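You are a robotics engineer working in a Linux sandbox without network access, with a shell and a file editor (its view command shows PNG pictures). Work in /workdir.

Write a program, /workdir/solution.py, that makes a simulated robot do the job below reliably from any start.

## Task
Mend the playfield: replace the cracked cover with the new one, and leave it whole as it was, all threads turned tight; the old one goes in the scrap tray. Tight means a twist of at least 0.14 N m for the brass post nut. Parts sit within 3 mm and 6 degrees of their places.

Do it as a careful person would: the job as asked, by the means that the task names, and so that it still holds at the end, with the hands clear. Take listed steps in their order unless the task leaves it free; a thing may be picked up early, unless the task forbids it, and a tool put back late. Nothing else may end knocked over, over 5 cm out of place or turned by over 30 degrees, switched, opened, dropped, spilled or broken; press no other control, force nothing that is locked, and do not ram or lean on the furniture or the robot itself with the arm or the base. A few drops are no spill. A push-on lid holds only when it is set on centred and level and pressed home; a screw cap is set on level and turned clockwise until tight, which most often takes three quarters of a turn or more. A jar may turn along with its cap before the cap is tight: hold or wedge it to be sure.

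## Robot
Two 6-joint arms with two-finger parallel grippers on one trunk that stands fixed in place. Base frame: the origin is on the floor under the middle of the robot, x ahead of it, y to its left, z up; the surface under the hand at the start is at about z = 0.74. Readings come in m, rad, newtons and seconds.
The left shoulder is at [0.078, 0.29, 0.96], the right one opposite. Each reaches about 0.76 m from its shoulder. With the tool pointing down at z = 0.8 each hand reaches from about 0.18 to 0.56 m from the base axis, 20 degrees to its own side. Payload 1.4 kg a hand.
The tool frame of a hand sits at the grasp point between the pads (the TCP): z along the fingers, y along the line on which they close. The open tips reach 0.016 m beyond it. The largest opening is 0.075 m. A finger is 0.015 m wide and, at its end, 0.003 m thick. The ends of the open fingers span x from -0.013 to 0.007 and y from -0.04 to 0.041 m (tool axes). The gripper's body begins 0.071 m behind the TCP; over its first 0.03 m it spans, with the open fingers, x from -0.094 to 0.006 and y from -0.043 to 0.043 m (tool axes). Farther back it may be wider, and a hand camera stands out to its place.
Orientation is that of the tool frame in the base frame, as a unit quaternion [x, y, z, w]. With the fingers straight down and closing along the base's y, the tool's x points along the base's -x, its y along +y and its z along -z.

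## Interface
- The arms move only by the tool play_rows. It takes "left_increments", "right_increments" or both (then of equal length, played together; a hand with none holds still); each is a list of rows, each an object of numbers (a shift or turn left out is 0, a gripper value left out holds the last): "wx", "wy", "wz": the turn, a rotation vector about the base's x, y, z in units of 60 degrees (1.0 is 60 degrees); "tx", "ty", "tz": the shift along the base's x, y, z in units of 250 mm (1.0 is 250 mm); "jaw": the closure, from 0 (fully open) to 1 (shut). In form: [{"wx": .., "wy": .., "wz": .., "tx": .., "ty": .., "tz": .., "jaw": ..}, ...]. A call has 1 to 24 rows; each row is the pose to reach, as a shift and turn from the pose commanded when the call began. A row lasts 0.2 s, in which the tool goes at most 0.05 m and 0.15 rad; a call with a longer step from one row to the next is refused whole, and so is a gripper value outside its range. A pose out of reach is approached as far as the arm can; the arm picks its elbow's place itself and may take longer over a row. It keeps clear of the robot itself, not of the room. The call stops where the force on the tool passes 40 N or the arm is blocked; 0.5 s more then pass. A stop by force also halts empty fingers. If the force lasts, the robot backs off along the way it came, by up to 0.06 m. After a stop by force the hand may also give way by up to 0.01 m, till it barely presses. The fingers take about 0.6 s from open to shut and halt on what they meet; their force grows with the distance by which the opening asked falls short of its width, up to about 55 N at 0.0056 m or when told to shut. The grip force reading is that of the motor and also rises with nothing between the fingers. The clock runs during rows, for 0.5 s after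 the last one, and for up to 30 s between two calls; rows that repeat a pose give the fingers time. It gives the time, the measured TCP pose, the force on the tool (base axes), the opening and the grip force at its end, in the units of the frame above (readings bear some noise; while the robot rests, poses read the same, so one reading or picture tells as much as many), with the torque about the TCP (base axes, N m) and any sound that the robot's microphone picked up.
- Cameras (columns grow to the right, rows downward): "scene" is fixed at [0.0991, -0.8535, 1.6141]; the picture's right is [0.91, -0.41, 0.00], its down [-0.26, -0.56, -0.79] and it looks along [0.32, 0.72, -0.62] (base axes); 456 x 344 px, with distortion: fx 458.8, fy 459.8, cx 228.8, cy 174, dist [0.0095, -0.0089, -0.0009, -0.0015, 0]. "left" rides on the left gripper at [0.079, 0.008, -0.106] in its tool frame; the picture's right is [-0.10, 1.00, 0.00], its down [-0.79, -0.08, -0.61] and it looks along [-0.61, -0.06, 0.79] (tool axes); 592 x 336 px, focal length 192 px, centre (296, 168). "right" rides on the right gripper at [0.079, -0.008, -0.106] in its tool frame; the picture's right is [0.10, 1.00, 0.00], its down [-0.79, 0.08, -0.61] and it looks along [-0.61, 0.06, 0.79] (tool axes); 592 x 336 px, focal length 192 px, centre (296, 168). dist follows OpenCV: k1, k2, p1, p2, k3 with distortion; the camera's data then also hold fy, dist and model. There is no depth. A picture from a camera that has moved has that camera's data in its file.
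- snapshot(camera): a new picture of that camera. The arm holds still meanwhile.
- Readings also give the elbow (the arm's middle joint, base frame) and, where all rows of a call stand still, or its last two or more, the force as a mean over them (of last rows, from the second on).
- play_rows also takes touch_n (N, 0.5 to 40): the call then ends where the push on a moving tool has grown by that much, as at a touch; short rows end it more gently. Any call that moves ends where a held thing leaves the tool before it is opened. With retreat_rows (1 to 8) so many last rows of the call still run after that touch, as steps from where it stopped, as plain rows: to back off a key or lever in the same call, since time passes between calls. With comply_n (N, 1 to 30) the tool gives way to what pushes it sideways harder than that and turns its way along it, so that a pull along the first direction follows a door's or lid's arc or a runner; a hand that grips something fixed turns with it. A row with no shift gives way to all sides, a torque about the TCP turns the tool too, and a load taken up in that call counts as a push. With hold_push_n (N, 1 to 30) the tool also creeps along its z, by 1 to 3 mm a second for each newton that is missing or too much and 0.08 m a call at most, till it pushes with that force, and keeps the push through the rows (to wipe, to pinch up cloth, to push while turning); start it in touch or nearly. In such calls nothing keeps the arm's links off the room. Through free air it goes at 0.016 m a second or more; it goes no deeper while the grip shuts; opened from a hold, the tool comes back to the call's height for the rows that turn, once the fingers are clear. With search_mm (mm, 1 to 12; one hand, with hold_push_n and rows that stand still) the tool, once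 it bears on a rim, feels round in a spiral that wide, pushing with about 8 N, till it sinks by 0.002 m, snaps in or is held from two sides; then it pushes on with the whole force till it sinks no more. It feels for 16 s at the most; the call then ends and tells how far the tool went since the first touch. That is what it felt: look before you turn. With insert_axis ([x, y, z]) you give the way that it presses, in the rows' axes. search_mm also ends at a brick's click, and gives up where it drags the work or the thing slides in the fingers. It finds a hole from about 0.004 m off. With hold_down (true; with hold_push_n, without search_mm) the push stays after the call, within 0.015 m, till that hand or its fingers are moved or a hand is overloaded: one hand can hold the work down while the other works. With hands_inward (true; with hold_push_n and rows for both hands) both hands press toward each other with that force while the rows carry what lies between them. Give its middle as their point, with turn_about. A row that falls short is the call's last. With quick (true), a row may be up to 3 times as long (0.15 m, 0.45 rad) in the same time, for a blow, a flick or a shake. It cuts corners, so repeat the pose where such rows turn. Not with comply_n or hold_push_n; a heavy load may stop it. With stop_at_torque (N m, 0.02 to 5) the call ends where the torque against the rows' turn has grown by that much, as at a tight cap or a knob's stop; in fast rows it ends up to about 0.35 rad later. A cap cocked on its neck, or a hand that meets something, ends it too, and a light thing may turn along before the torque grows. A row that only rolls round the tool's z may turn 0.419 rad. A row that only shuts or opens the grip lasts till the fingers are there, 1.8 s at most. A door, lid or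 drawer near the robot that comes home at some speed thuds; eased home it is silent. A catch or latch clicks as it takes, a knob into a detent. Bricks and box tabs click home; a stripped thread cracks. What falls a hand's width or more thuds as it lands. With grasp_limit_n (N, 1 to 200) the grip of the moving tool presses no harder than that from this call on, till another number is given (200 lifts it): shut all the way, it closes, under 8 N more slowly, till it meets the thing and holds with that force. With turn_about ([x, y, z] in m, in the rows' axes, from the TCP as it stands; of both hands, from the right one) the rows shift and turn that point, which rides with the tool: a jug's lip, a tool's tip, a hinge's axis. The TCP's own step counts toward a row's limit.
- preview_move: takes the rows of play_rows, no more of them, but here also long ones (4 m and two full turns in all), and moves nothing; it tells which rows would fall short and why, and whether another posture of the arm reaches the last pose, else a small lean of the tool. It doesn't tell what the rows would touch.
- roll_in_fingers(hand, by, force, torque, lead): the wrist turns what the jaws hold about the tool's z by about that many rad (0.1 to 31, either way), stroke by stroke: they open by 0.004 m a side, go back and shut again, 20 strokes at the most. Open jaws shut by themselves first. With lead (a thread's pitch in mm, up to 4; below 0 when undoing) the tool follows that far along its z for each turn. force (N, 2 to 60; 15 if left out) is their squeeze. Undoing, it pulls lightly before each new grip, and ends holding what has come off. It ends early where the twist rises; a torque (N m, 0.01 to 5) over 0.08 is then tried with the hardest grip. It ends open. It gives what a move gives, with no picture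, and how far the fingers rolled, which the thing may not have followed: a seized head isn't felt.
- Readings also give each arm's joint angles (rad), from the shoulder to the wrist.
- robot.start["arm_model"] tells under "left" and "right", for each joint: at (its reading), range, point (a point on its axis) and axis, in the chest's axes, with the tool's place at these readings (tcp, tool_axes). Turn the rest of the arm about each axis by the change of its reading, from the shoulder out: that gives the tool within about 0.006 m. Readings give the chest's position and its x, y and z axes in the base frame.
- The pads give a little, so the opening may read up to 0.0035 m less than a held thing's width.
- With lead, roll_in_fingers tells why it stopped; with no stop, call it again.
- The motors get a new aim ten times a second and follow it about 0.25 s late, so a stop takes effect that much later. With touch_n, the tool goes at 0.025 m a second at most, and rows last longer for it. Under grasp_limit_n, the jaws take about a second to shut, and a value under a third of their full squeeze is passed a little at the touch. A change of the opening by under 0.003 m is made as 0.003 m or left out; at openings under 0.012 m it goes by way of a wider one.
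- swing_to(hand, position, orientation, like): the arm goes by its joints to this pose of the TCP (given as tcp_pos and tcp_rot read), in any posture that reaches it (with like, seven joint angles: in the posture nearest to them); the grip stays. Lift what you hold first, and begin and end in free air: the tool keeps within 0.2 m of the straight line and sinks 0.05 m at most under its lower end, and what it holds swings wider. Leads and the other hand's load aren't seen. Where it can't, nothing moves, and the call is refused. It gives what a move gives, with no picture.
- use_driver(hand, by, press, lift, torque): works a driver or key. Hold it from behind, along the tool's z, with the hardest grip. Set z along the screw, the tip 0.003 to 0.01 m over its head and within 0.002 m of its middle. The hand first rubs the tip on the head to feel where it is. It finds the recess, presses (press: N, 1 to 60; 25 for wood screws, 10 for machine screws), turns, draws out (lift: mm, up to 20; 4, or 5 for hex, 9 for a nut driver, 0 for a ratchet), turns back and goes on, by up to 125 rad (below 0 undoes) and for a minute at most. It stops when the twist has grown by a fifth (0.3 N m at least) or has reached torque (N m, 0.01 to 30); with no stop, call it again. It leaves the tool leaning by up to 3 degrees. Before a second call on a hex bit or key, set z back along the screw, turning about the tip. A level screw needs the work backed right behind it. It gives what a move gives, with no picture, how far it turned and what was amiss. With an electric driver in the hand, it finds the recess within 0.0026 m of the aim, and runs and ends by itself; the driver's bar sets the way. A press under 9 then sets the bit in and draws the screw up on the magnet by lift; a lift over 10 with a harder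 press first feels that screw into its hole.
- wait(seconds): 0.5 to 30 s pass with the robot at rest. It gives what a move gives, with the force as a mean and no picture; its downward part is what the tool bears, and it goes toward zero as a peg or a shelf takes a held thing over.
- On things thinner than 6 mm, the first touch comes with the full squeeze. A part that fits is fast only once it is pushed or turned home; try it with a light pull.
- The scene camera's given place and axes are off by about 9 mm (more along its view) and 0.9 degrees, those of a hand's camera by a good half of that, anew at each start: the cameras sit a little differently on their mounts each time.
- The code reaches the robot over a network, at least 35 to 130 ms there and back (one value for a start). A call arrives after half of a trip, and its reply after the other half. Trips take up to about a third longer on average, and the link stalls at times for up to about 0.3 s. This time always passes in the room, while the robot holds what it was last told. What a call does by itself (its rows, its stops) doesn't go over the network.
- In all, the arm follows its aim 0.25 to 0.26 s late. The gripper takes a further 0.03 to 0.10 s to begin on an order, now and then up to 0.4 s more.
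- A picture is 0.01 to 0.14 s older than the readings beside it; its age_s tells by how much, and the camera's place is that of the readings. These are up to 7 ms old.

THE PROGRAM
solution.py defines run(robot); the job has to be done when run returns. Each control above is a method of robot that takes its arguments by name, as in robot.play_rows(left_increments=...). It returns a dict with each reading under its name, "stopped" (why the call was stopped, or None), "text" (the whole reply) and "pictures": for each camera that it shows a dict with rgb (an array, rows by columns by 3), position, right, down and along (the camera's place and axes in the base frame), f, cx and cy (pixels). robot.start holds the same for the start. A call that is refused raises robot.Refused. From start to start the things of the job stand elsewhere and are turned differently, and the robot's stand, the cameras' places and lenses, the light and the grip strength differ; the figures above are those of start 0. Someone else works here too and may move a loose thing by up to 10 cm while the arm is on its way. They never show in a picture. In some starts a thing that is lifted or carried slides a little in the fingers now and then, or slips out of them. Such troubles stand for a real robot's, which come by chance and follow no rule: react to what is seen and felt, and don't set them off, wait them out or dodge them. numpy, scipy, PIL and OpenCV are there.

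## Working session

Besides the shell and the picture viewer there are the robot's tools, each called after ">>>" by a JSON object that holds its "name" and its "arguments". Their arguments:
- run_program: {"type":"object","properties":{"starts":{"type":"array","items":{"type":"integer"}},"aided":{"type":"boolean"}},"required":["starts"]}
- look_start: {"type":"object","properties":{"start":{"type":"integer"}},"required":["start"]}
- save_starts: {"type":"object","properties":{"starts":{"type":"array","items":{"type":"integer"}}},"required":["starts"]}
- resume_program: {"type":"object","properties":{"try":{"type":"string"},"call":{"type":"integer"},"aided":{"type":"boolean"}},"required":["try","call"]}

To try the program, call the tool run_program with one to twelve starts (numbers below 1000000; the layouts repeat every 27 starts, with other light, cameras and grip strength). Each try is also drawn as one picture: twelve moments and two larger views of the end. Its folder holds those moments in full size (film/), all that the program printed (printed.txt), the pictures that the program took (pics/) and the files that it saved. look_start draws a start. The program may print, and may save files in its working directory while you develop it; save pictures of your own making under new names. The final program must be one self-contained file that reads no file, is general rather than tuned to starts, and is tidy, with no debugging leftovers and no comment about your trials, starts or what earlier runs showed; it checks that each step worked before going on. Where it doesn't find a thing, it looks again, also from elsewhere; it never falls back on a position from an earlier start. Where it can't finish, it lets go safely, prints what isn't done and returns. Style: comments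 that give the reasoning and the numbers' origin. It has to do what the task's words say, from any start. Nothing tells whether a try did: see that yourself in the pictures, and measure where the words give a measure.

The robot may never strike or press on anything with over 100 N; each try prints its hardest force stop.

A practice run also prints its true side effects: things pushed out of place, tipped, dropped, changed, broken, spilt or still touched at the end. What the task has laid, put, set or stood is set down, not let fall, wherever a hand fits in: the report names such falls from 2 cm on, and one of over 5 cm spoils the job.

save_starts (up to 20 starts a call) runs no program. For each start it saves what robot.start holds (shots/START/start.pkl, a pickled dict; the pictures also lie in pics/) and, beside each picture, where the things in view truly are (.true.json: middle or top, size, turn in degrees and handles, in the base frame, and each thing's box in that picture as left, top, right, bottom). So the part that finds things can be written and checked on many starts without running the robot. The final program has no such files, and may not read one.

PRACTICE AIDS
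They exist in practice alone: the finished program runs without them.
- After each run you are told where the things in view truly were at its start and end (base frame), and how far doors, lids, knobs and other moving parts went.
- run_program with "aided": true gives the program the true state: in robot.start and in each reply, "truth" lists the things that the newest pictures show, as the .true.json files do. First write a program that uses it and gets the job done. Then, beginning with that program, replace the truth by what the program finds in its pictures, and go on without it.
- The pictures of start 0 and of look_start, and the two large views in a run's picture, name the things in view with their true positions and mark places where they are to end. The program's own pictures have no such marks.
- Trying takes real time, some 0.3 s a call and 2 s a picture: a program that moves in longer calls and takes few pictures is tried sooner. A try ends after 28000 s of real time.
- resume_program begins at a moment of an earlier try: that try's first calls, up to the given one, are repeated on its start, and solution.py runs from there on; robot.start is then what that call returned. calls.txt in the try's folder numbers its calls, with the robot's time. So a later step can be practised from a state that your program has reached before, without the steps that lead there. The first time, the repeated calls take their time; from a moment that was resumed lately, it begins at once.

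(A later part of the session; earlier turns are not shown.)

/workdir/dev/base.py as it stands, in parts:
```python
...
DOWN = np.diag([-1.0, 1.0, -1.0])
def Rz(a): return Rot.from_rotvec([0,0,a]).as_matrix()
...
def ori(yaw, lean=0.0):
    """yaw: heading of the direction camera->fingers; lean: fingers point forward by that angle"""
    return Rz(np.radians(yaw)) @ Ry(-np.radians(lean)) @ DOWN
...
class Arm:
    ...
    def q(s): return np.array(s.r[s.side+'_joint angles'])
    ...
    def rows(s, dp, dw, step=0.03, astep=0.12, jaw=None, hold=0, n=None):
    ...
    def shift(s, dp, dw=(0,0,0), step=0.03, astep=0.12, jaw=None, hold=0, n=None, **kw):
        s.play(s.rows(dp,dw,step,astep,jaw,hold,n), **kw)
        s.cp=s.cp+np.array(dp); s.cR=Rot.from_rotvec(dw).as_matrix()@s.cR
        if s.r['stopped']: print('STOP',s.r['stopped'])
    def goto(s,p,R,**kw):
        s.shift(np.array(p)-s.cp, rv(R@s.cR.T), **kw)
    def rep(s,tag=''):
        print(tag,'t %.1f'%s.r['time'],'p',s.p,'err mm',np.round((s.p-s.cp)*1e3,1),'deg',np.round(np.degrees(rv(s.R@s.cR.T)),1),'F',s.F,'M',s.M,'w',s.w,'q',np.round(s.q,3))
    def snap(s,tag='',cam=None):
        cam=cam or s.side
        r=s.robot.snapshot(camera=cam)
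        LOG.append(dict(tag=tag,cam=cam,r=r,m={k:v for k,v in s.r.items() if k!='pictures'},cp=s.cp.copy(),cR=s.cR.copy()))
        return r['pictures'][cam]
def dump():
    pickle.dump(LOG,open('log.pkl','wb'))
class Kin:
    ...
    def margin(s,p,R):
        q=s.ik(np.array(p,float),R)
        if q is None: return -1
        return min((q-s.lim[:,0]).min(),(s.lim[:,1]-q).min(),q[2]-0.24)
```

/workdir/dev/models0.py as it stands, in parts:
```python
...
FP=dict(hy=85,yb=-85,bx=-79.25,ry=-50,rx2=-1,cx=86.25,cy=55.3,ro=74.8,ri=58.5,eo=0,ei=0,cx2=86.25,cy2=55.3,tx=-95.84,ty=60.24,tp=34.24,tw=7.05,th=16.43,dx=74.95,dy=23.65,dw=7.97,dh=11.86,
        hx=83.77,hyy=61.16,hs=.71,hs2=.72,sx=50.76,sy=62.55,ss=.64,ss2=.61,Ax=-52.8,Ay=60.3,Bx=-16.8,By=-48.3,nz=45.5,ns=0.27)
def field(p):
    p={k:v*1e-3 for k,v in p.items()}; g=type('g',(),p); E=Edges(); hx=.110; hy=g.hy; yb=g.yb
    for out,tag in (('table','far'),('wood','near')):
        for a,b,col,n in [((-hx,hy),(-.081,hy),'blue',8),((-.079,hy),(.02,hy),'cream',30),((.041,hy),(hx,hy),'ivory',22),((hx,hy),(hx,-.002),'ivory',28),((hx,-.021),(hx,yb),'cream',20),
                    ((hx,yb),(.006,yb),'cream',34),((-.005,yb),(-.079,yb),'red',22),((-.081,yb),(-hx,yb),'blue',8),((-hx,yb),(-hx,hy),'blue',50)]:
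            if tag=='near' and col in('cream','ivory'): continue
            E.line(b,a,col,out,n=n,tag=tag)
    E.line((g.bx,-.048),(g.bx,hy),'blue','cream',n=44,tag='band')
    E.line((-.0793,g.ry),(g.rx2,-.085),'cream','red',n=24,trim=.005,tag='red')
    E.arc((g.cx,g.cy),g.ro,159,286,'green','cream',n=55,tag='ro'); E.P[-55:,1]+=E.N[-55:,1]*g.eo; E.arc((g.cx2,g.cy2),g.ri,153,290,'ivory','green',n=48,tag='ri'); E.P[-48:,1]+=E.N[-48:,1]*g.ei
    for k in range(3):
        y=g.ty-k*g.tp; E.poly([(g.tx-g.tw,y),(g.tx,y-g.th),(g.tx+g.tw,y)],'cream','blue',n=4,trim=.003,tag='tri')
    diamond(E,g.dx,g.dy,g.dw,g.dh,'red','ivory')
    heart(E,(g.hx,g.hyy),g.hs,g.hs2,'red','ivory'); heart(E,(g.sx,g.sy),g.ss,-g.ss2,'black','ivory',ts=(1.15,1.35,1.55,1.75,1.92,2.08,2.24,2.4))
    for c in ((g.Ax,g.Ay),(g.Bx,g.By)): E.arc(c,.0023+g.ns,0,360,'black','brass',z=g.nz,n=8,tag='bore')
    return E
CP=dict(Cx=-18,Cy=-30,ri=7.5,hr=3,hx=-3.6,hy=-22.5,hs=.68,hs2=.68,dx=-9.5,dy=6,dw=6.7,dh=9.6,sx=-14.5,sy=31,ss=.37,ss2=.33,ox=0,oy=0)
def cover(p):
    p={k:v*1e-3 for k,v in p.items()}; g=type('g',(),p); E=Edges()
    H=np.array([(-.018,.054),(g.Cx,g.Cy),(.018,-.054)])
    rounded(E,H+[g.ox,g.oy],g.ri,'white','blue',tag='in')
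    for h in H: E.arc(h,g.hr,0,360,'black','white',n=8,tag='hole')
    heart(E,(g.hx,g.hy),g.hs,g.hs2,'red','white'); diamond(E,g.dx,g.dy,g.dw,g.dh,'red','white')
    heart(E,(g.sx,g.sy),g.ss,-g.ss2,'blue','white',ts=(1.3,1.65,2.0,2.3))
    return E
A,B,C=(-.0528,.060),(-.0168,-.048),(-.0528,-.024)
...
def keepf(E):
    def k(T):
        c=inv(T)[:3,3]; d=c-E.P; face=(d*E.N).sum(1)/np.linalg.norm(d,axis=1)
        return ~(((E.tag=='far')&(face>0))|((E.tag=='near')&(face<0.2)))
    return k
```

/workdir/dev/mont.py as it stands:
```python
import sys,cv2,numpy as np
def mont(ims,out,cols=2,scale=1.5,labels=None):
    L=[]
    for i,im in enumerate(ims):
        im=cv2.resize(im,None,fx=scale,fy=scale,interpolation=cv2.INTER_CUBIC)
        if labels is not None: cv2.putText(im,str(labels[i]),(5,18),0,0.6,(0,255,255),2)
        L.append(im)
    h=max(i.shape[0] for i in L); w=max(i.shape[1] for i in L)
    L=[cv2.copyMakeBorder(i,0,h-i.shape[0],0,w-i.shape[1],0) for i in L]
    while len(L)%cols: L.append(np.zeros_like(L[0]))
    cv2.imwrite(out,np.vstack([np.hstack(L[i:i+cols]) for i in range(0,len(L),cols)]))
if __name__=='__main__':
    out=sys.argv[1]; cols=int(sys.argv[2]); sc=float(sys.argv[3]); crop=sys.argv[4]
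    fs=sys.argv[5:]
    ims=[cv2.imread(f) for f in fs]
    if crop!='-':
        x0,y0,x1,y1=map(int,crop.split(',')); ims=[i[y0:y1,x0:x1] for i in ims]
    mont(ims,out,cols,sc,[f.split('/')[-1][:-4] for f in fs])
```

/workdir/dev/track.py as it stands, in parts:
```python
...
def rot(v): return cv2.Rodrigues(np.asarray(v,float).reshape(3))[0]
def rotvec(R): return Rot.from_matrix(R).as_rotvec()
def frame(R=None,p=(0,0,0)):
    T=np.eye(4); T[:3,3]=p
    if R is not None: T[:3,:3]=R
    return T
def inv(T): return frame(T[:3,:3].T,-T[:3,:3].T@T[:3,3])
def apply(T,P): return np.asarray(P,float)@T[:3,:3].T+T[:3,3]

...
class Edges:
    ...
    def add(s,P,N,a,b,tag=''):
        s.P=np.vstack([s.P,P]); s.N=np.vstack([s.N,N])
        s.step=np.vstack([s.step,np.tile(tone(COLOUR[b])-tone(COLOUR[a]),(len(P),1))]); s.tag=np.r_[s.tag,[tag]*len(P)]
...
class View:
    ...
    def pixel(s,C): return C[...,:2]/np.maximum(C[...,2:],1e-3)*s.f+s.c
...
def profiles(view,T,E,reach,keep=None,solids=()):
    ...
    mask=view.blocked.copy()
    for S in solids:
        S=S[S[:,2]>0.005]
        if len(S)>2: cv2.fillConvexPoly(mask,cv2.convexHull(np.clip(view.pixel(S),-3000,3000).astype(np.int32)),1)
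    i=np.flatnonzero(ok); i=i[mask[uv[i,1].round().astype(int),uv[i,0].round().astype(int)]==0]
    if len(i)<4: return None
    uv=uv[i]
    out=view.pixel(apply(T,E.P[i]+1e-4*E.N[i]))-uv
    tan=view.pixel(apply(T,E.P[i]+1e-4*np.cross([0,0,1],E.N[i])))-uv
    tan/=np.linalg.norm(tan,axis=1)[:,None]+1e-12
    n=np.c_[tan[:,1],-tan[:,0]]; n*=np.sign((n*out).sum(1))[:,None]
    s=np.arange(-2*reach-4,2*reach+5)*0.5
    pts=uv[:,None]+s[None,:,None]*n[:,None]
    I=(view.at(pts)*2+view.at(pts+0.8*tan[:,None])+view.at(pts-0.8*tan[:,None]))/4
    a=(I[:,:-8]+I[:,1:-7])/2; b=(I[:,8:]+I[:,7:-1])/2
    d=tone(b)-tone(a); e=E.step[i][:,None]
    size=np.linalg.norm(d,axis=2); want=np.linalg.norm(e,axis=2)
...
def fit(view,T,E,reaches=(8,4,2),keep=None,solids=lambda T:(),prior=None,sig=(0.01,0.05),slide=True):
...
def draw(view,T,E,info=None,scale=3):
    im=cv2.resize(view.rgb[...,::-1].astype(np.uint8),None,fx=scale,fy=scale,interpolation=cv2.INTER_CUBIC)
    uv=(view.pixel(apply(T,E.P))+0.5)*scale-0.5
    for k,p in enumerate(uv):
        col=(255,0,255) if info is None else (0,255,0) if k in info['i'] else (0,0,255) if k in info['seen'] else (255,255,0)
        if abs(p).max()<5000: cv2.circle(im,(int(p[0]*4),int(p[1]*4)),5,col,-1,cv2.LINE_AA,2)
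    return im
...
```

View /workdir/v/b.png

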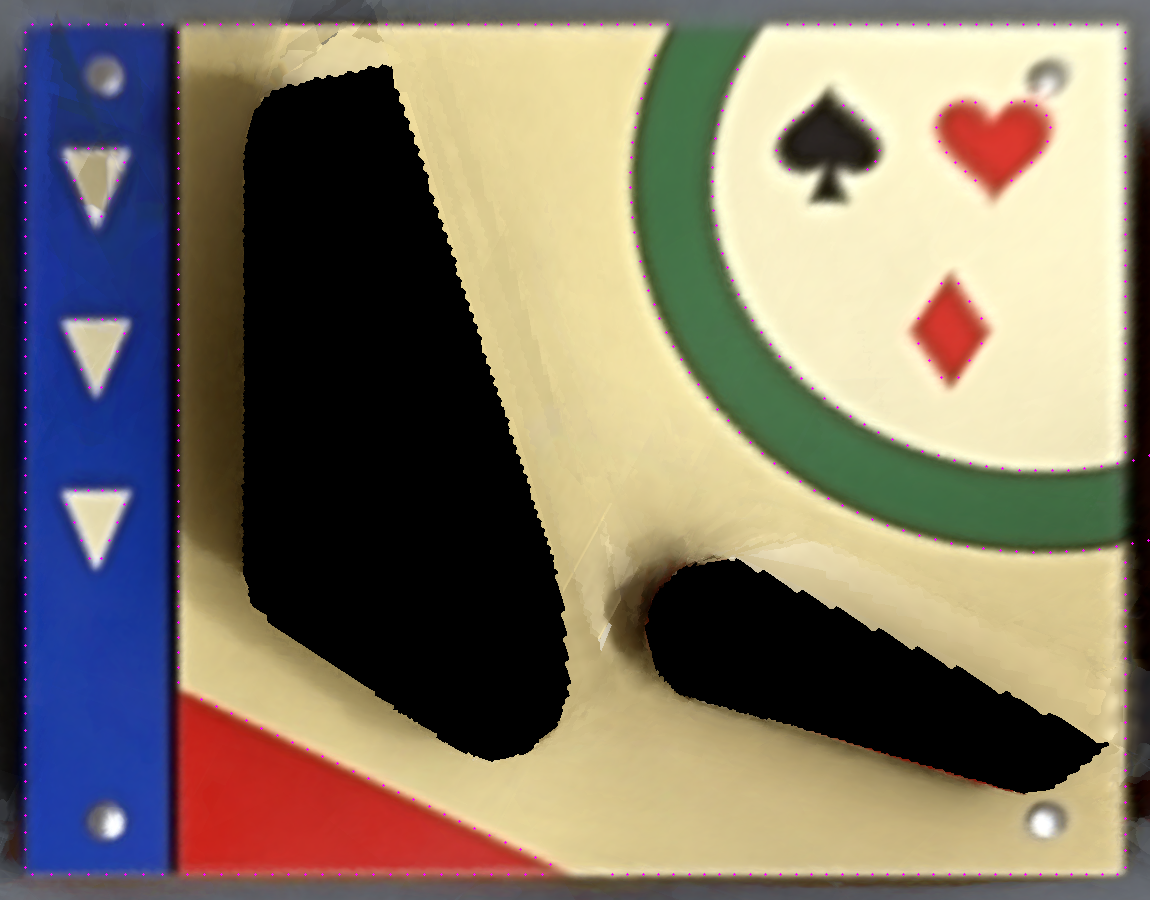

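```bash
cd /workdir
cat > dev/e3.py <<'EOF'
def run(robot):
    L=Arm(robot,'left'); Rr=Arm(robot,'right'); K=Kin(robot.start,'left'); KR=Kin(robot.start,'right')
    Rr.goto([0.22,-0.3,1.0],DOWN)
    L.goto([0.38,0.1,0.9],ori(0,0))
    L.goto([0.45,0.04,0.85],ori(-10,5),hold=2); L.rep('a'); L.snap('a')
    for k in range(3):
        L.r=robot.wait(seconds=1.0); L.rep('wait')
    for ax in range(3):
        for d in (1,1,1,1,-1,-1,-1,-1,-2,2):
            dp=np.zeros(3); dp[ax]=d*1e-3
            L.shift(dp); L.rep('%d %d'%(ax,d)); L.snap('step')
    L.goto([0.33,0.02,0.86],ori(0,0),jaw=0.6)
    for p,y,l in (([0.33,-0.16,0.95],90,10),([0.33,-0.10,0.88],90,30),([0.40,-0.06,0.86],90,35)):
        print(KR.margin(p,ori(y,l)))
        Rr.goto(p,ori(y,l),hold=1); Rr.rep('R'); Rr.snap('side')
    dump()
EOF
cat dev/base.py dev/e3.py > solution.py
P=runs/005_start0/pics; python3 dev/mont.py v/a.png 3 3.2 200,110,400,290 $P/052_left.png $P/055_left.png $P/059_left.png  $P/061_left.png $P/063_left.png $P/018_left.png; ls $P | tail -8
```

```text
057_left.json
057_left.png
059_left.json
059_left.png
061_left.json
061_left.png
064_left.json
064_left.png[ WARN:0@0.039] global loadsave.cpp:275 findDecoder imread_('runs/005_start0/pics/063_left.png'): can't open/read file: check file path/integrity
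Traceback (most recent call last):
  File "/workdir/dev/mont.py", line 17, in <module>
    x0,y0,x1,y1=map(int,crop.split(',')); ims=[i[y0:y1,x0:x1] for i in ims]
                                               ~^^^^^^^^^^^^^
TypeError: 'NoneType' object is not subscriptable
```

>>> {"name": "run_program", "arguments": {"starts": [0]}}

```text
start 0: the program ran to its end; ended at 47 s after 74 calls; force stops 0; side effects: none; picture: runs/006_start0/film.png
truly, at the start (base frame, m): new cover middle [0.388, 0.198, 0.755], turned -79.0 degrees; brass post nut middle [0.543, 0.084, 0.803], turned -78.0 degrees; brass post nut middle [0.445, 0.027, 0.803], turned -78.0 degrees; cracked cover middle [0.494, 0.056, 0.794], turned -78.0 degrees; scrap top [0.535, -0.176, 0.744], turned -78.0 degrees; cover rest middle [0.38, 0.202, 0.747], turned -79.0 degrees; scrap tray middle [0.535, -0.176, 0.752], turned -78.0 degrees
truly, at the end (base frame, m): new cover middle [0.388, 0.198, 0.755], turned -79.0 degrees; brass post nut middle [0.543, 0.084, 0.803], turned -78.0 degrees; brass post nut middle [0.445, 0.027, 0.803], turned -78.0 degrees; cracked cover middle [0.494, 0.056, 0.794], turned -78.0 degrees; scrap top [0.535, -0.176, 0.744], turned -78.0 degrees; scrap tray middle [0.535, -0.176, 0.752], turned -78.0 degrees; cover rest middle [0.38, 0.202, 0.747], turned -79.0 degrees; playfield leaflet middle [0.734, 0.069, 0.873], turned -78.0 degrees; long shooter spring middle [0.573, -0.434, 0.784], turned -78.0 degrees
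 err mm [ 1.  -1.5  1.2] deg [-0.1 -0.1  0.1] F [-1.1  1.3 -0.1] M [-0.03  0.01  0.01] w 0.075 q [0.565 0.979 0.    0.883 1.197 1.602 0.391]
2 1 t 30.2 p [0.4508 0.0389 0.851 ] err mm [ 0.8 -1.1  0. ] deg [-0.1  0.1  0.1] F [ 3.6 -2.7  0.6] M [-0.02  0.   -0.04] w 0.075 q [0.565 0.979 0.    0.885 1.197 1.602 0.391]
2 1 t 31.1 p [0.45   0.0382 0.851 ] err mm [ 0.  -1.8 -1. ] deg [-0.  -0.1  0. ] F [ 4.5 -3.5  1.1] M [-0.03 -0.02  0.  ] w 0.075 q [0.567 0.977 0.    0.887 1.197 1.604 0.391]
2 1 t 32.1 p [0.45   0.039  0.8518] err mm [ 0.  -1.  -1.2] deg [-0.   0.2  0.1] F [-5.4  3.1 -1.5] M [-0.06 -0.05 -0.01] w 0.075 q [0.565 0.977 0.    0.883 1.203 1.602 0.391]
2 1 t 33.0 p [0.4502 0.0391 0.8528] err mm [ 0.2 -0.9 -1.2] deg [-0.   0.1  0.1] F [-1.3  0.7 -1.6] M [-0.06 -0.04  0.01] w 0.075 q [0.565 0.977 0.    0.88  1.204 1.604 0.391]
2 -1 t 33.9 p [0.4493 0.0398 0.8521] err mm [-0.7 -0.2 -0.9] deg [0.1 0.3 0.1] F [ 6.7 -4.9  0.2] M [-0.07  0.02 -0.03] w 0.075 q [0.565 0.976 0.    0.887 1.204 1.604 0.391]
2 -1 t 34.8 p [0.4496 0.0399 0.852 ] err mm [-0.4 -0.1  0. ] deg [-0.   0.3  0.1] F [-1.2  1.  -1.9] M [-0.04  0.02 -0.02] w 0.075 q [0.564 0.976 0.    0.885 1.204 1.604 0.391]
2 -1 t 35.8 p [0.4487 0.0403 0.8501] err mm [-1.3  0.3 -0.9] deg [0.1 0.4 0.1] F [ 4.8 -3.7  1.4] M [ 0.03  0.07 -0.01] w 0.075 q [0.564 0.976 0.    0.894 1.199 1.604 0.391]
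2 -1 t 36.7 p [0.4488 0.0405 0.8501] err mm [-1.2  0.5  0.1] deg [0.1 0.4 0.1] F [ 7.6 -5.4  0.1] M [0.03 0.06 0.04] w 0.075 q [0.564 0.974 0.    0.895 1.197 1.604 0.391]
2 -2 t 37.6 p [0.4481 0.0403 0.8474] err mm [-1.9  0.3 -0.6] deg [0.2 0.5 0.1] F [ 6.4 -4.3  0.7] M [-0.01  0.06 -0.03] w 0.075 q [0.565 0.974 0.    0.908 1.187 1.604 0.391]
2 2 t 38.5 p [0.4494 0.0391 0.8494] err mm [-0.6 -0.9 -0.6] deg [-0.   0.2  0.1] F [-2.6  2.5 -1.3] M [-0.05 -0.03 -0.02] w 0.075 q [0.565 0.976 0.    0.897 1.192 1.604 0.391]
0.3980849013508445
R t 44.0 p [ 0.3297 -0.1626  0.9499] err mm [-0.3 -2.6 -0.1] deg [-0.2  0.1 -0.7] F [-2.3 -3.1 -1. ] M [-0.06  0.04 -0.05] w 0.075 q [ 0.513  0.127  0.     1.789  1.141  1.422 -1.038]
0.9078360937084392
R t 45.7 p [ 0.3307 -0.1011  0.8804] err mm [ 0.7 -1.1  0.4] deg [-0.3 -0.1 -0.1] F [-0.7  0.   0.7] M [-0.06 -0.02  0.  ] w 0.075 q [ 0.52   0.157  0.     2.075  0.634  1.127 -0.988]
0.9586453794149862
R t 47.2 p [ 0.4007 -0.0615  0.8595] err mm [ 0.7 -1.5 -0.5] deg [-0.2 -0.1 -0. ] F [-4.9 -1.5 -0.7] M [-0.01 -0.05 -0.01] w 0.075 q [ 0.485  0.443  0.     1.805  0.576  1.042 -0.997]
```

View /workdir/v/a.png

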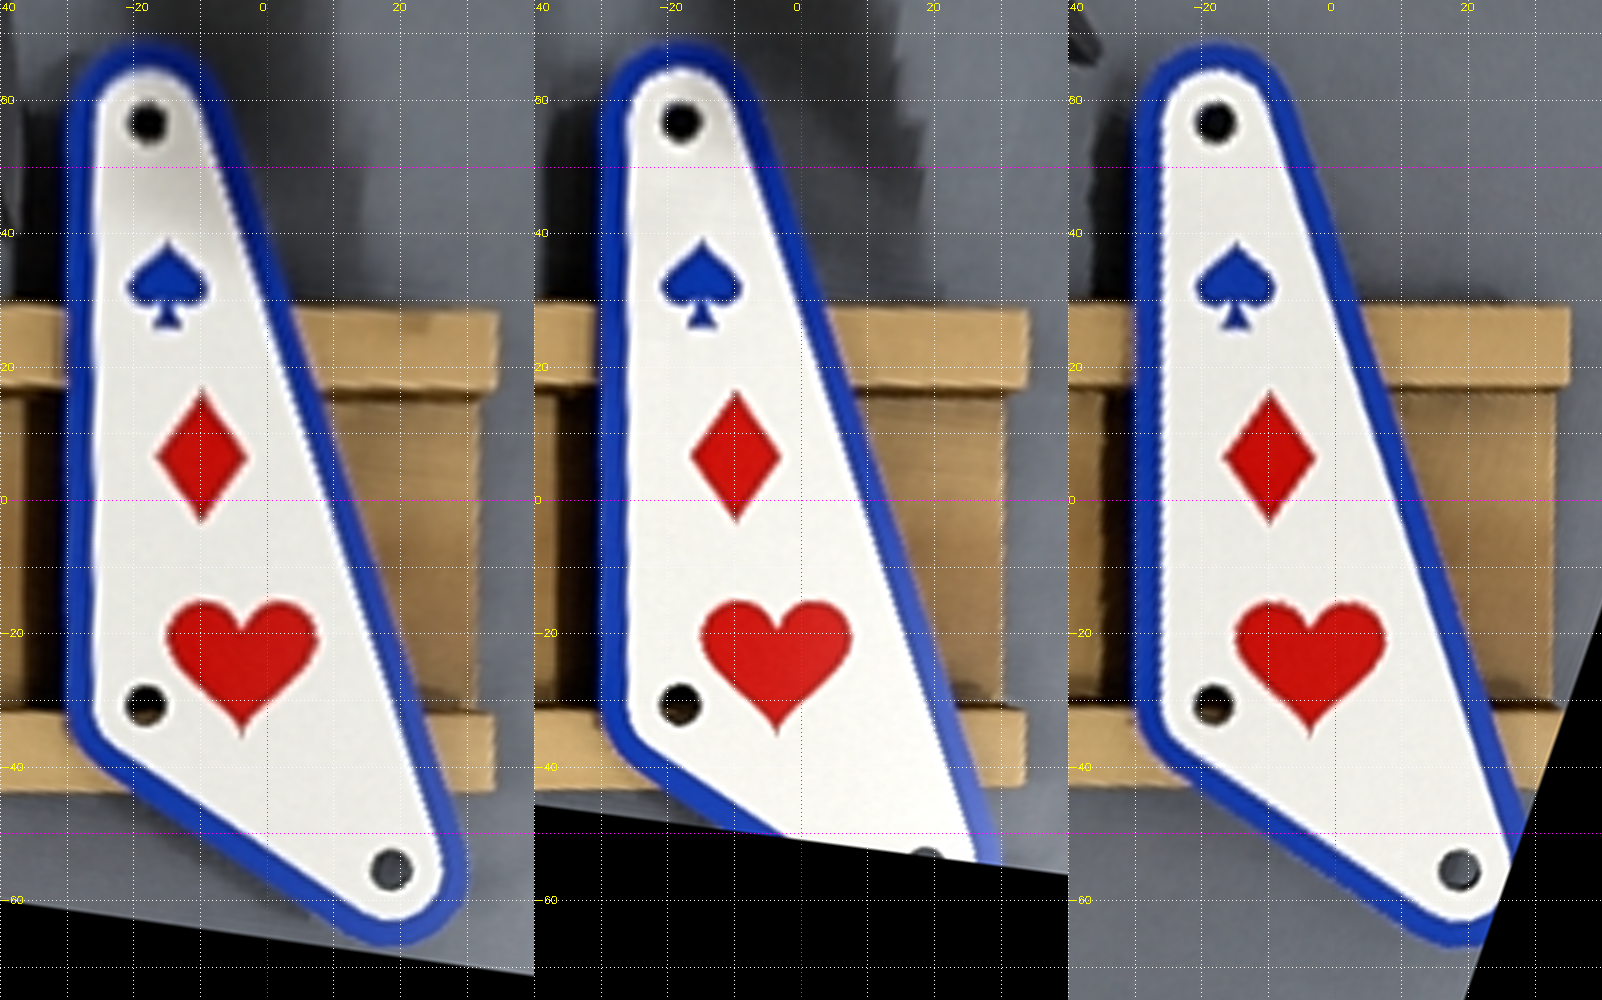

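```bash
cd /workdir; python3 - <<'EOF'
s=open('dev/models0.py').read()
a=s.index('FP=dict'); b=s.index('def field')
s=s[:a]+'''FP={'hy': 85.0, 'yb': -84.9, 'bx': -79.28, 'ry': -47.73, 'rx2': -0.36, 'cx': 93.6, 'cy': 53.71, 'ro': 82.47, 'ri': 66.28, 'eo': -8.24, 'ei': -8.37, 'cx2': 93.73, 'cy2': 53.72, 'tx': -95.86, 'ty': 60.28, 'tp': 34.16, 'tw': 7.04, 'th': 16.39, 'dx': 74.96, 'dy': 23.86, 'dw': 8.0, 'dh': 11.86, 'hx': 83.7, 'hyy': 61.25, 'hs': 0.71, 'hs2': 0.72, 'sx': 50.63, 'sy': 62.65, 'ss': 0.64, 'ss2': 0.61, 'Ax': -52.99, 'Ay': 60.37, 'Bx': -16.9, 'By': -48.12, 'nz': 45.13, 'ns': 0.27}
'''+s[b:]
a=s.index('CP=dict'); b=s.index('def cover')
s=s[:a]+'''CP={'Cx': -18, 'Cy': -30., 'ri': 7.67, 'hr': 2.84, 'hx': -4.01, 'hy': -23.0, 'hs': 0.68, 'hs2': 0.67, 'dx': -9.99, 'dy': 6.02, 'dw': 6.71, 'dh': 9.51, 'sx': -15.04, 'sy': 31.71, 'ss': 0.35, 'ss2': 0.34, 'ox': -0.01, 'oy': 0.15}
'''+s[b:]
open('dev/models0.py','w').write(s)
EOF
cat > /tmp/t.py <<'EOF'
import sys; sys.path.insert(0,'/workdir/dev')
from vis0 import *
from models0 import *
np.set_printoptions(precision=2)
log=pickle.load(open('runs/006_start0/log.pkl','rb'))
E=field(FP); TW=frame(Rz(np.radians(-78)),[0.494,0.056,0.764])@frame(None,[.035,-.006,0])
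pic=log[0]['r']['pictures']['left']; m=log[0]['m']
st=pickle.load(open('shots/0/start.pkl','rb'))
TC=inv(frame(Rot.from_quat(st['left_tcp_rot']).as_matrix(),st['left_tcp_pos']))@View(st['pictures']['left']).T
print(TC)
for k,e in enumerate(log[:31]):
    v=View(e['r']['pictures']['left']); f=fit(v,inv(v.T)@TW,E,(16,8,4,2,2),keep=keepf(E),solids=sol)
    Tt=TW@inv(f['T'])@inv(TC); Tr=v.T@inv(TC)
    print(k,f['n'],'cmd',(e['cp']-log[0]['cp'])*1e3,'read-cmd',(np.array(e['m']['left_tcp_pos'])-e['cp'])*1e3,'picread-read',(Tr[:3,3]-e['m']['left_tcp_pos'])*1e3,'true-read',(Tt[:3,3]-Tr[:3,3])*1e3,np.degrees(rotvec(Tt[:3,:3]@Tr[:3,:3].T)))
ims=[e['r']['pictures']['right']['rgb'][...,::-1][20:260,150:450] for e in log[31:]]
mont(ims,'v/a.png',3,2.1)
EOF
python3 /tmp/t.py; head -4 runs/006_start0/printed.txt
P=runs/005_start0/pics; python3 dev/mont.py v/b.png 3 3.2 200,125,400,280 $P/052_left.png $P/057_left.png $P/064_left.png
```

```text
[[-0.1  -0.79 -0.61  0.08]
 [ 1.   -0.07 -0.06  0.01]
 [ 0.   -0.61  0.79 -0.11]
 [ 0.    0.    0.    1.  ]]
0 312 cmd [0. 0. 0.] read-cmd [ 1.4 -0.3  2.2] picread-read [-0.08  0.16 -0.39] true-read [ 2.74  5.92 -3.38] [-1.24  0.7  -0.76]
1 316 cmd [1. 0. 0.] read-cmd [ 1.6 -0.5  2.1] picread-read [-0.26 -0.15 -0.17] true-read [ 2.57  5.75 -3.36] [-1.21  0.67 -0.77]
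2 317 cmd [2. 0. 0.] read-cmd [ 1.3 -1.3  1. ] picread-read [-0.44 -0.08 -0.34] true-read [ 2.9   6.01 -3.24] [-1.23  0.7  -0.73]
3 315 cmd [3. 0. 0.] read-cmd [ 0.9 -1.2  1. ] picread-read [-0.24 -0.09 -0.46] true-read [ 2.48  5.75 -3.62] [-1.29  0.64 -0.82]
4 315 cmd [4. 0. 0.] read-cmd [ 0.4 -1.1  0.7] picread-read [-0.09 -0.22 -0.11] true-read [ 2.51  5.38 -3.58] [-1.24  0.65 -0.84]
5 313 cmd [3. 0. 0.] read-cmd [ 0.3 -0.4  0. ] picread-read [-0.21 -0.03 -0.44] true-read [ 2.3   5.29 -3.96] [-1.2   0.71 -0.84]
6 303 cmd [2. 0. 0.] read-cmd [-0.3  0.5 -1. ] picread-read [-0.71  0.03 -0.54] true-read [ 2.29  5.56 -4.32] [-1.19  0.77 -0.79]
7 299 cmd [1. 0. 0.] read-cmd [-0.3  0.1 -1.5] picread-read [-0.22  0.04 -0.41] true-read [ 2.6   6.24 -4.21] [-1.24  0.81 -0.74]
8 300 cmd [0. 0. 0.] read-cmd [-0.7  0.7 -0.8] picread-read [ 0.09 -0.13 -0.49] true-read [ 2.38  6.39 -4.52] [-1.19  0.71 -0.67]
9 302 cmd [-2.  0.  0.] read-cmd [-0.4  1.1 -0.7] picread-read [-0.13  0.32 -0.59] true-read [ 2.74  6.21 -4.28] [-1.17  0.75 -0.65]
10 308 cmd [0. 0. 0.] read-cmd [ 0.4 -0.5  1.1] picread-read [-0.13  0.38 -0.5 ] true-read [ 2.88  6.11 -3.25] [-1.24  0.72 -0.74]
11 306 cmd [0. 1. 0.] read-cmd [ 0.5 -0.7  0.8] picread-read [-0.35  0.59 -0.24] true-read [ 2.49  5.32 -3.8 ] [-1.24  0.69 -0.79]
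12 300 cmd [0. 2. 0.] read-cmd [-0.7  0.3 -0.6] picread-read [-0.28  0.35 -0.21] true-read [ 1.83  4.7  -4.36] [-1.22  0.73 -0.92]
13 300 cmd [0. 3. 0.] read-cmd [-0.7 -0.7 -0.6] picread-read [-0.28  0.35 -0.21] true-read [ 1.81  4.72 -4.3 ] [-1.21  0.73 -0.91]
14 301 cmd [0. 4. 0.] read-cmd [-1.2  0.2 -0.9] picread-read [-0.1  -0.17 -0.43] true-read [ 1.31  4.51 -4.35] [-1.22  0.72 -0.97]
15 298 cmd [0. 3. 0.] read-cmd [-0.6  0.1 -0.5] picread-read [-0.   -0.07 -0.2 ] true-read [ 1.67  4.86 -3.66] [-1.21  0.75 -0.89]
16 302 cmd [0. 2. 0.] read-cmd [-0.3 -0.4  0.4] picread-read [ 0.17  0.19 -0.59] true-read [ 2.18  5.61 -3.43] [-1.26  0.65 -0.85]
17 303 cmd [0. 1. 0.] read-cmd [-0.3 -0.2  0.7] picread-read [-0.06  0.23 -0.39] true-read [ 2.67  6.1  -3.4 ] [-1.22  0.78 -0.73]
18 313 cmd [0. 0. 0.] read-cmd [ 0.9 -1.2  1.4] picread-read [-0.5   0.12 -0.16] true-read [ 3.29  6.32 -3.47] [-1.39  0.6  -0.69]
19 315 cmd [ 0. -2.  0.] read-cmd [ 0.3 -1.2  1.4] picread-read [-0.1  -0.03 -0.31] true-read [ 3.18  6.34 -3.38] [-1.25  0.76 -0.73]
20 316 cmd [0. 0. 0.] read-cmd [ 1.  -1.5  1.2] picread-read [-0.    0.01 -0.28] true-read [ 1.88  4.95 -3.95] [-1.28  0.6  -0.92]
21 315 cmd [0. 0. 1.] read-cmd [ 0.8 -1.1  0. ] picread-read [-0.11 -0.09 -0.2 ] true-read [ 1.88  4.86 -3.99] [-1.28  0.74 -0.92]
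22 313 cmd [0. 0. 2.] read-cmd [ 0.  -1.8 -1. ] picread-read [-0.07  0.24 -0.53] true-read [ 2.35  5.4  -4.06] [-1.24  0.68 -0.87]
23 314 cmd [0. 0. 3.] read-cmd [ 0.  -1.  -1.2] picread-read [-0.1  -0.1  -0.19] true-read [ 1.88  5.13 -4.08] [-1.21  0.75 -0.88]
24 316 cmd [0. 0. 4.] read-cmd [ 0.2 -0.9 -1.2] picread-read [ 0.08  0.01 -0.62] true-read [ 1.76  4.91 -3.97] [-1.25  0.71 -0.95]
25 311 cmd [0. 0. 3.] read-cmd [-0.7 -0.2 -0.9] picread-read [-0.22  0.13 -0.23] true-read [ 1.83  4.7  -4.25] [-1.22  0.84 -0.91]
26 312 cmd [0. 0. 2.] read-cmd [-0.4 -0.1  0. ] picread-read [-0.17  0.15 -0.18] true-read [ 1.67  4.47 -3.85] [-1.23  0.83 -0.93]
27 309 cmd [0. 0. 1.] read-cmd [-1.3  0.3 -0.9] picread-read [-0.14  0.04 -0.23] true-read [ 1.74  4.67 -3.82] [-1.22  0.78 -0.9 ]
28 304 cmd [0. 0. 0.] read-cmd [-1.2  0.5  0.1] picread-read [-0.33  0.23 -0.95] true-read [ 1.77  4.35 -3.52] [-1.23  0.8  -0.92]
29 303 cmd [ 0.  0. -2.] read-cmd [-1.9  0.3 -0.6] picread-read [-0.11  0.21 -0.61] true-read [ 1.82  5.   -3.95] [-1.26  0.83 -0.9 ]
30 307 cmd [0. 0. 0.] read-cmd [-0.6 -0.9 -0.6] picread-read [-0.06  0.07 -0.35] true-read [ 1.99  5.36 -3.79] [-1.26  0.84 -0.85]
a t 5.6 p [0.4514 0.0397 0.8522] err mm [ 1.4 -0.3  2.2] deg [-0.5 -0.2  0.4] F [-5.7  4.4 -0.5] M [-0.06 -0.02  0.03] w 0.075 q [0.56  0.965 0.    0.902 1.183 1.599 0.393]
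wait t 7.6 p [0.4514 0.0396 0.8522] err mm [ 1.4 -0.4  2.2] deg [-0.5 -0.2  0.4] F [-6.4  3.9 -0.4] M [0.01 0.01 0.06] w 0.075 q [0.56  0.965 0.    0.902 1.183 1.599 0.393]
wait t 9.2 p [0.4515 0.0396 0.8522] err mm [ 1.5 -0.4  2.2] deg [-0.5 -0.2  0.4] F [-4.4  3.6 -0.2] M [-0.03  0.    0.05] w 0.075 q [0.56  0.967 0.    0.902 1.183 1.599 0.393]
wait t 10.8 p [0.4515 0.0396 0.8522] err mm [ 1.5 -0.4  2.2] deg [-0.5 -0.4  0.4] F [-4.8  3.1  0.2] M [0.   0.   0.07] w 0.075 q [0.56  0.967 0.    0.902 1.183 1.599 0.393]
```

View /workdir/v/a.png

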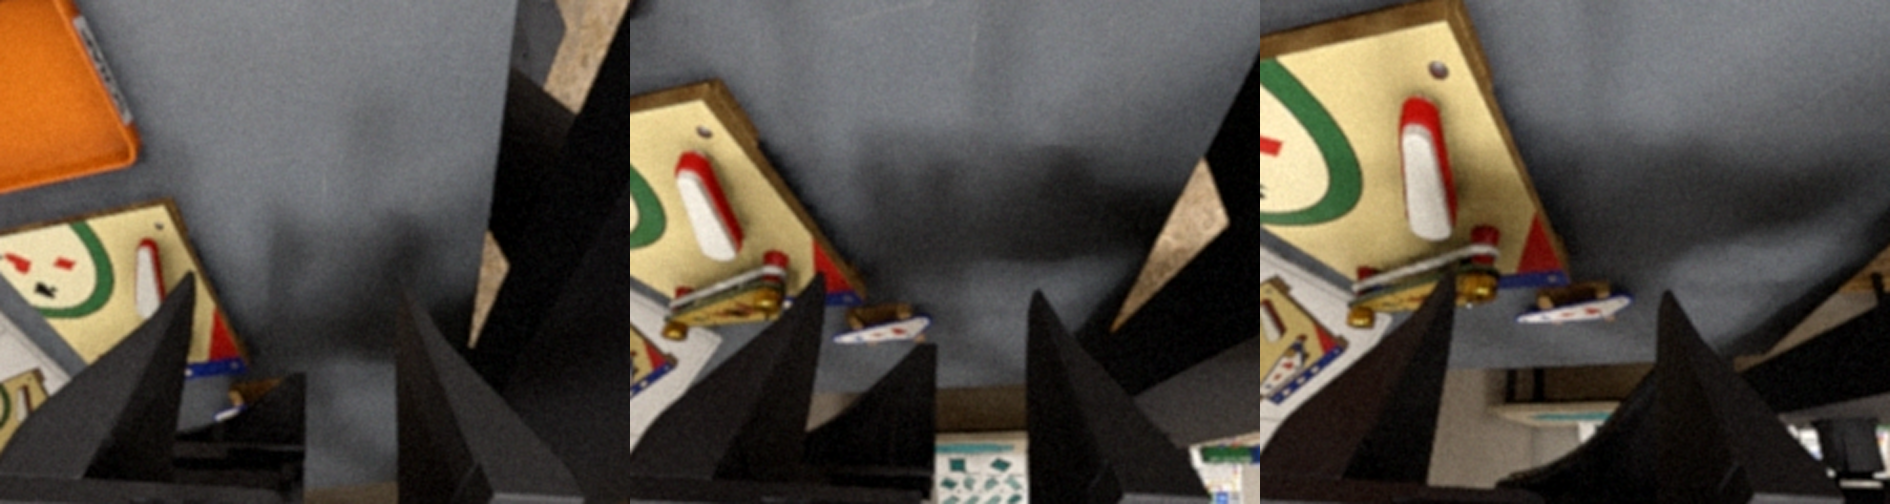

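View /workdir/v/b.png

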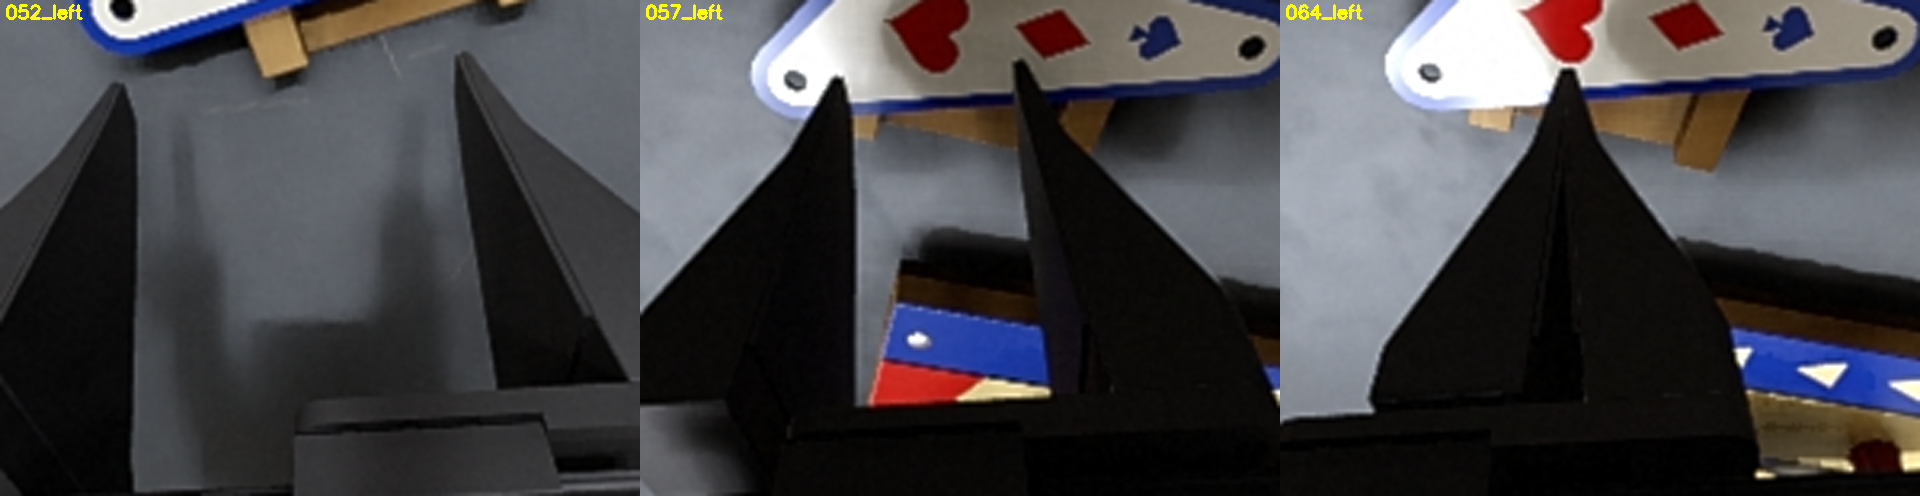

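```bash
cd /workdir; cat > /tmp/fb.py <<'EOF'
import sys; sys.path.insert(0,'/workdir/dev')
from vis0 import *
from track import *
np.set_printoptions(precision=2)
# nominal mounts from averaging
data=[]; TC={}
for side in ('left','right'):
    Ts=[]
    for s in range(40):
        st=pickle.load(open(f'shots/{s}/start.pkl','rb')); v=View(st['pictures'][side])
        Ts.append(inv(frame(Rot.from_quat(st[side+'_tcp_rot']).as_matrix(),st[side+'_tcp_pos']))@v.T); data.append((side,s,0.075,v))
    TC[side]=frame(Rot.from_matrix([T[:3,:3] for T in Ts]).mean().as_matrix(),np.mean([T[:3,3] for T in Ts],0))
    print(side,TC[side][:3,3]*1e3,np.std([T[:3,3] for T in Ts],0)*1e3,np.round(TC[side][:3,:3].T,4).tolist())
pickle.dump(TC,open('dev/TC.pkl','wb'))
log=pickle.load(open('runs/005_start0/log.pkl','rb'))
for e in log[-4:-1]: data.append(('left',0,{'jaw0.5':.0375,'jaw0.68':.024,'jaw0.73':.02025}[e['tag']],View(e['r']['pictures']['left'])))
v=data[0][3]; T=TC['left']
def back(u,w,axis,val):
    d=T[:3,:3]@np.r_[(np.array([u,w])-v.c)/v.f,1]; return (T[:3,3]+d*(val-T[axis,3])/d[axis])*1e3
f=lambda u,w:(200+(u+.5)/3.2-.5,125+(w+.5)/3.2-.5)
for p in ((125,87),(135,125),(133,400)): print('L',back(*f(*p),1,-.0375))
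for p in ((457,58),(455,95),(497,388)): print('R',back(*f(*p),1,.0375))
for p in ((113,85),(60,155),(0,205)): print('Lo',back(*f(*p),0,.006))
for p in ((468,55),(522,120),(640,205)): print('Ro',back(*f(*p),0,.006))
for p in ((590,585),(440,725),(1270,630),(1345,725)): print('o',back(p[0]/3,p[1]/3,0,.006))
for side in TC:
    a=np.array([d[3].rgb.mean(2) for d in data[:80] if d[0]==side])
    cv2.imwrite(f'/tmp/{side}.png',np.hstack([np.clip(np.median(a,0)*2,0,255),np.clip(a[5]*2,0,255)])[120:300].astype(np.uint8))
mont([cv2.imread('/tmp/left.png'),cv2.imread('/tmp/right.png')],'v/a.png',1,1.6)
EOF
python3 /tmp/fb.py
```

```text
left [  79.51    7.75 -105.86] [0.49 0.27 0.31] [[-0.0972, 0.9953, 0.0001], [-0.7873, -0.0768, -0.6118], [-0.6089, -0.0595, 0.791]]
right [  79.53   -7.6  -106.41] [0.85 0.91 0.19] [[0.0967, 0.9953, 0.0002], [-0.7872, 0.0766, -0.6119], [-0.609, 0.059, 0.791]]
L [ 12.28 -37.5    3.69]
L [  3.22 -37.5    2.32]
L [-31.71 -37.5  -41.71]
R [-2.16 37.5  27.81]
R [-13.15  37.5   27.57]
R [-52.08  37.5  -31.65]
Lo [  6.   -44.91  15.24]
Lo [  6.   -49.41  -9.99]
Lo [  6.   -56.34 -23.71]
Ro [ 6.   37.16 15.34]
Ro [  6.    42.2  -10.21]
Ro [  6.    54.04 -34.8 ]
o [  6.   -55.99 -28.86]
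o [  6.   -67.74 -57.15]
o [  6.    58.52 -48.99]
o [  6.    59.89 -64.65]
```

```bash
cd /workdir; cat >> /tmp/fb.py <<'EOF'
import track
GP=dict(x0=6,z0=16,x1=-4,z1=16,x2=-25,x3=-42,yp=0,ax=6,ay=3,bx=6,by=8,bz=-10,cx=6,cy=17,dx=6,dy=25)
def fingers(p,w,cam):
    g=type('g',(),{k:v*1e-3 for k,v in p.items()}); E=Edges(); TT=[]
    for sg in (-1,1):
        segs=[((g.x0,g.yp,g.z0),(g.x1,g.yp,g.z1),5,-1,.15),((g.x1,g.yp,g.z1),(g.x2,g.yp,-.010),10,-1,.1),((g.x2,g.yp,-.010),(g.x3,g.yp,-.035),10,-1,.05)]
        if w>0.07: segs+=[((g.ax,g.ay,.015),(g.bx,g.by,g.bz),12,1,.08),((g.bx,g.by,g.bz),(g.cx,g.cy,-.030),10,1,.08),((g.cx,g.cy,-.030),(g.dx,g.dy,-.05),10,1,.05)]
        for k,(a,b,n,o,tr) in enumerate(segs):
            a,b=[np.array([q[0],sg*(w/2+q[1]),q[2]]) for q in (a,b)]
            P=a+np.linspace(tr,1-tr,n)[:,None]*(b-a); N=np.cross(b-a,a-cam); N/=np.linalg.norm(N); N*=np.sign(N[1]*sg*o)
            E.add(P,np.tile(N,(n,1)),'black','table',str(k)); TT.append(np.tile((b-a)/np.linalg.norm(b-a),(n,1)))
    E.T=np.vstack(TT)
    return E
P=dict(GP); keys=list(P); Ts={}
for rd in range(10):
    Hh=np.eye(len(keys))*(.25/6)**2; b=np.array([(GP[k]-P[k]) for k in keys])*(.25/6)**2; tg={}; offs={'left':[],'right':[]}
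    groups={}
    for d in data: groups.setdefault(d[:2],[]).append(d)
    for key,ds in groups.items():
        T0=inv(TC[key[0]]); T=Ts.get(key,T0); rows=[]
        for side,s,w,v in ds:
            E=fingers(P,w,TC[side][:3,3]); dE=[(fingers(dict(P,**{k:P[k]+.01}),w,TC[side][:3,3]).P-E.P)/.01 for k in keys]
            f=fit(v,T,E,(14,6,3) if rd<3 and w>0.07 else (4,2),prior=T0,sig=(.004,.008))
            if f is None: continue
            if w>0.07: T=f['T']
            rows.append((v,E,dE,f))
        if not rows: continue
        for it in range(2):
            Js=[];Jps=[];rs=[]
            for v,E,dE,f in rows:
                i,x,n=f['i'],f['x'],f['nrm']
                Cc=apply(T,E.P[i]); res=((x-v.pixel(Cc))*n).sum(1)
                nf=n*v.f/Cc[:,2:]; gC=np.c_[nf,-(nf*Cc[:,:2]).sum(1)/Cc[:,2]]; J=np.c_[gC,np.cross(Cc,gC)]
                Jp=np.array([((d[i]@T[:3,:3].T)*gC).sum(1) for d in dE]).T
                sw=np.sqrt(1/(1+(res/.5)**2))*(1 if key!=('left',0) else 2)
                Js.append(J*sw[:,None]);Jps.append(Jp*sw[:,None]);rs.append(res*sw)
                if it: 
                    for t,rr in zip(E.tag[i],res): tg.setdefault(str(t),[]).append(rr)
            D=T0@inv(T); W=np.diag(.5/np.repeat([.003,.006],3))
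            J=np.vstack(Js+[W]); Jp=np.vstack(Jps+[np.zeros((6,len(keys)))]); r=np.concatenate(rs+[W@np.r_[D[:3,3],rotvec(D[:3,:3])]])
            d=np.linalg.lstsq(J,r,rcond=None)[0]; T=frame(rot(d[3:]),d[:3])@T
        Ts[key]=T; Q=np.linalg.qr(J)[0]; Jp-=Q@(Q.T@Jp); Hh+=Jp.T@Jp; b+=Jp.T@r
        Ti=inv(T); offs[key[0]].append(np.r_[(Ti[:3,3]-TC[key[0]][:3,3])*1e3,np.degrees(rotvec(Ti[:3,:3]@T0[:3,:3])),len(r)-6])
    d=np.linalg.solve(Hh,b)
    for k,x in zip(keys,d): P[k]+=x
print({t:(len(r),round(np.mean(r),2).item(),round(np.std(r),2).item()) for t,r in tg.items()})
print({k:round(float(v),1) for k,v in P.items()})
for s in offs: print(s,len(offs[s]),np.mean(offs[s],0),np.std(offs[s],0),np.min(offs[s],0),np.max(offs[s],0)); print(np.array(offs[s][:4]))
mont([draw(v,Ts[(side,s)],fingers(P,w,TC[side][:3,3]),None,3)[380:780,420:1370] for side,s,w,v in (data[0],data[3],data[45],data[-2])],'v/a.png',2,1)
EOF
python3 - <<'EOF'
s=open('/workdir/dev/track.py').read()
s=s.replace("tan=view.pixel(apply(T,E.P[i]+1e-4*np.cross([0,0,1],E.N[i])))-uv","tan=view.pixel(apply(T,E.P[i]+1e-4*(E.T[i] if hasattr(E,'T') else np.cross([0,0,1],E.N[i]))))-uv")
open('/workdir/dev/track.py','w').write(s)
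EOF
python3 /tmp/fb.py | tail -12
```

```text
{'0': (648, -0.15, 0.2), '1': (1365, 0.08, 0.2), '2': (1449, 0.0, 0.27), '3': (1625, -0.0, 0.13), '4': (1440, 0.01, 0.13), '5': (1497, 0.01, 0.1)}
{'x0': -13.2, 'z0': 5.8, 'x1': -13.5, 'z1': 5.7, 'x2': -24.6, 'x3': -40.1, 'yp': 0.3, 'ax': 6.4, 'ay': 2.5, 'bx': 7.9, 'by': 6.6, 'bz': -14.3, 'cx': 9.3, 'cy': 11.6, 'dx': 10.3, 'dy': 18.8}
left 40 [ -0.15  -0.33  -1.2   -0.27   0.01   0.16 105.12] [ 3.44  3.2   4.99  0.28  0.23  0.12 20.02] [ -7.15  -7.03 -12.72  -0.75  -0.31  -0.08  65.  ] [  5.96   7.51  10.11   0.39   0.88   0.51 220.  ]
[[ -1.69   3.66   1.85  -0.47  -0.12   0.51 220.  ]
 [  2.61   3.21  -7.55  -0.6   -0.21   0.14  90.  ]
 [ -1.76  -5.37   4.23  -0.12   0.01   0.05 113.  ]
 [  0.75  -1.71   1.53   0.15   0.13   0.1  106.  ]]
right 40 [ 0.13 -0.31  0.11  0.17 -0.04 -0.15 95.47] [3.98 2.41 5.09 0.31 0.29 0.14 9.56] [-7.15 -5.75 -9.19 -0.59 -0.64 -0.52 70.  ] [  8.5    4.06  10.72   0.81   0.67   0.21 113.  ]
[[  5.14   2.27   0.02   0.44   0.67  -0.3   94.  ]
 [  5.56   0.65  -1.95   0.16   0.07  -0.04  97.  ]
 [  0.93  -0.59  -6.08   0.3    0.33  -0.24 108.  ]
 [  2.66  -0.41  -1.08   0.32  -0.04  -0.29 113.  ]]
```

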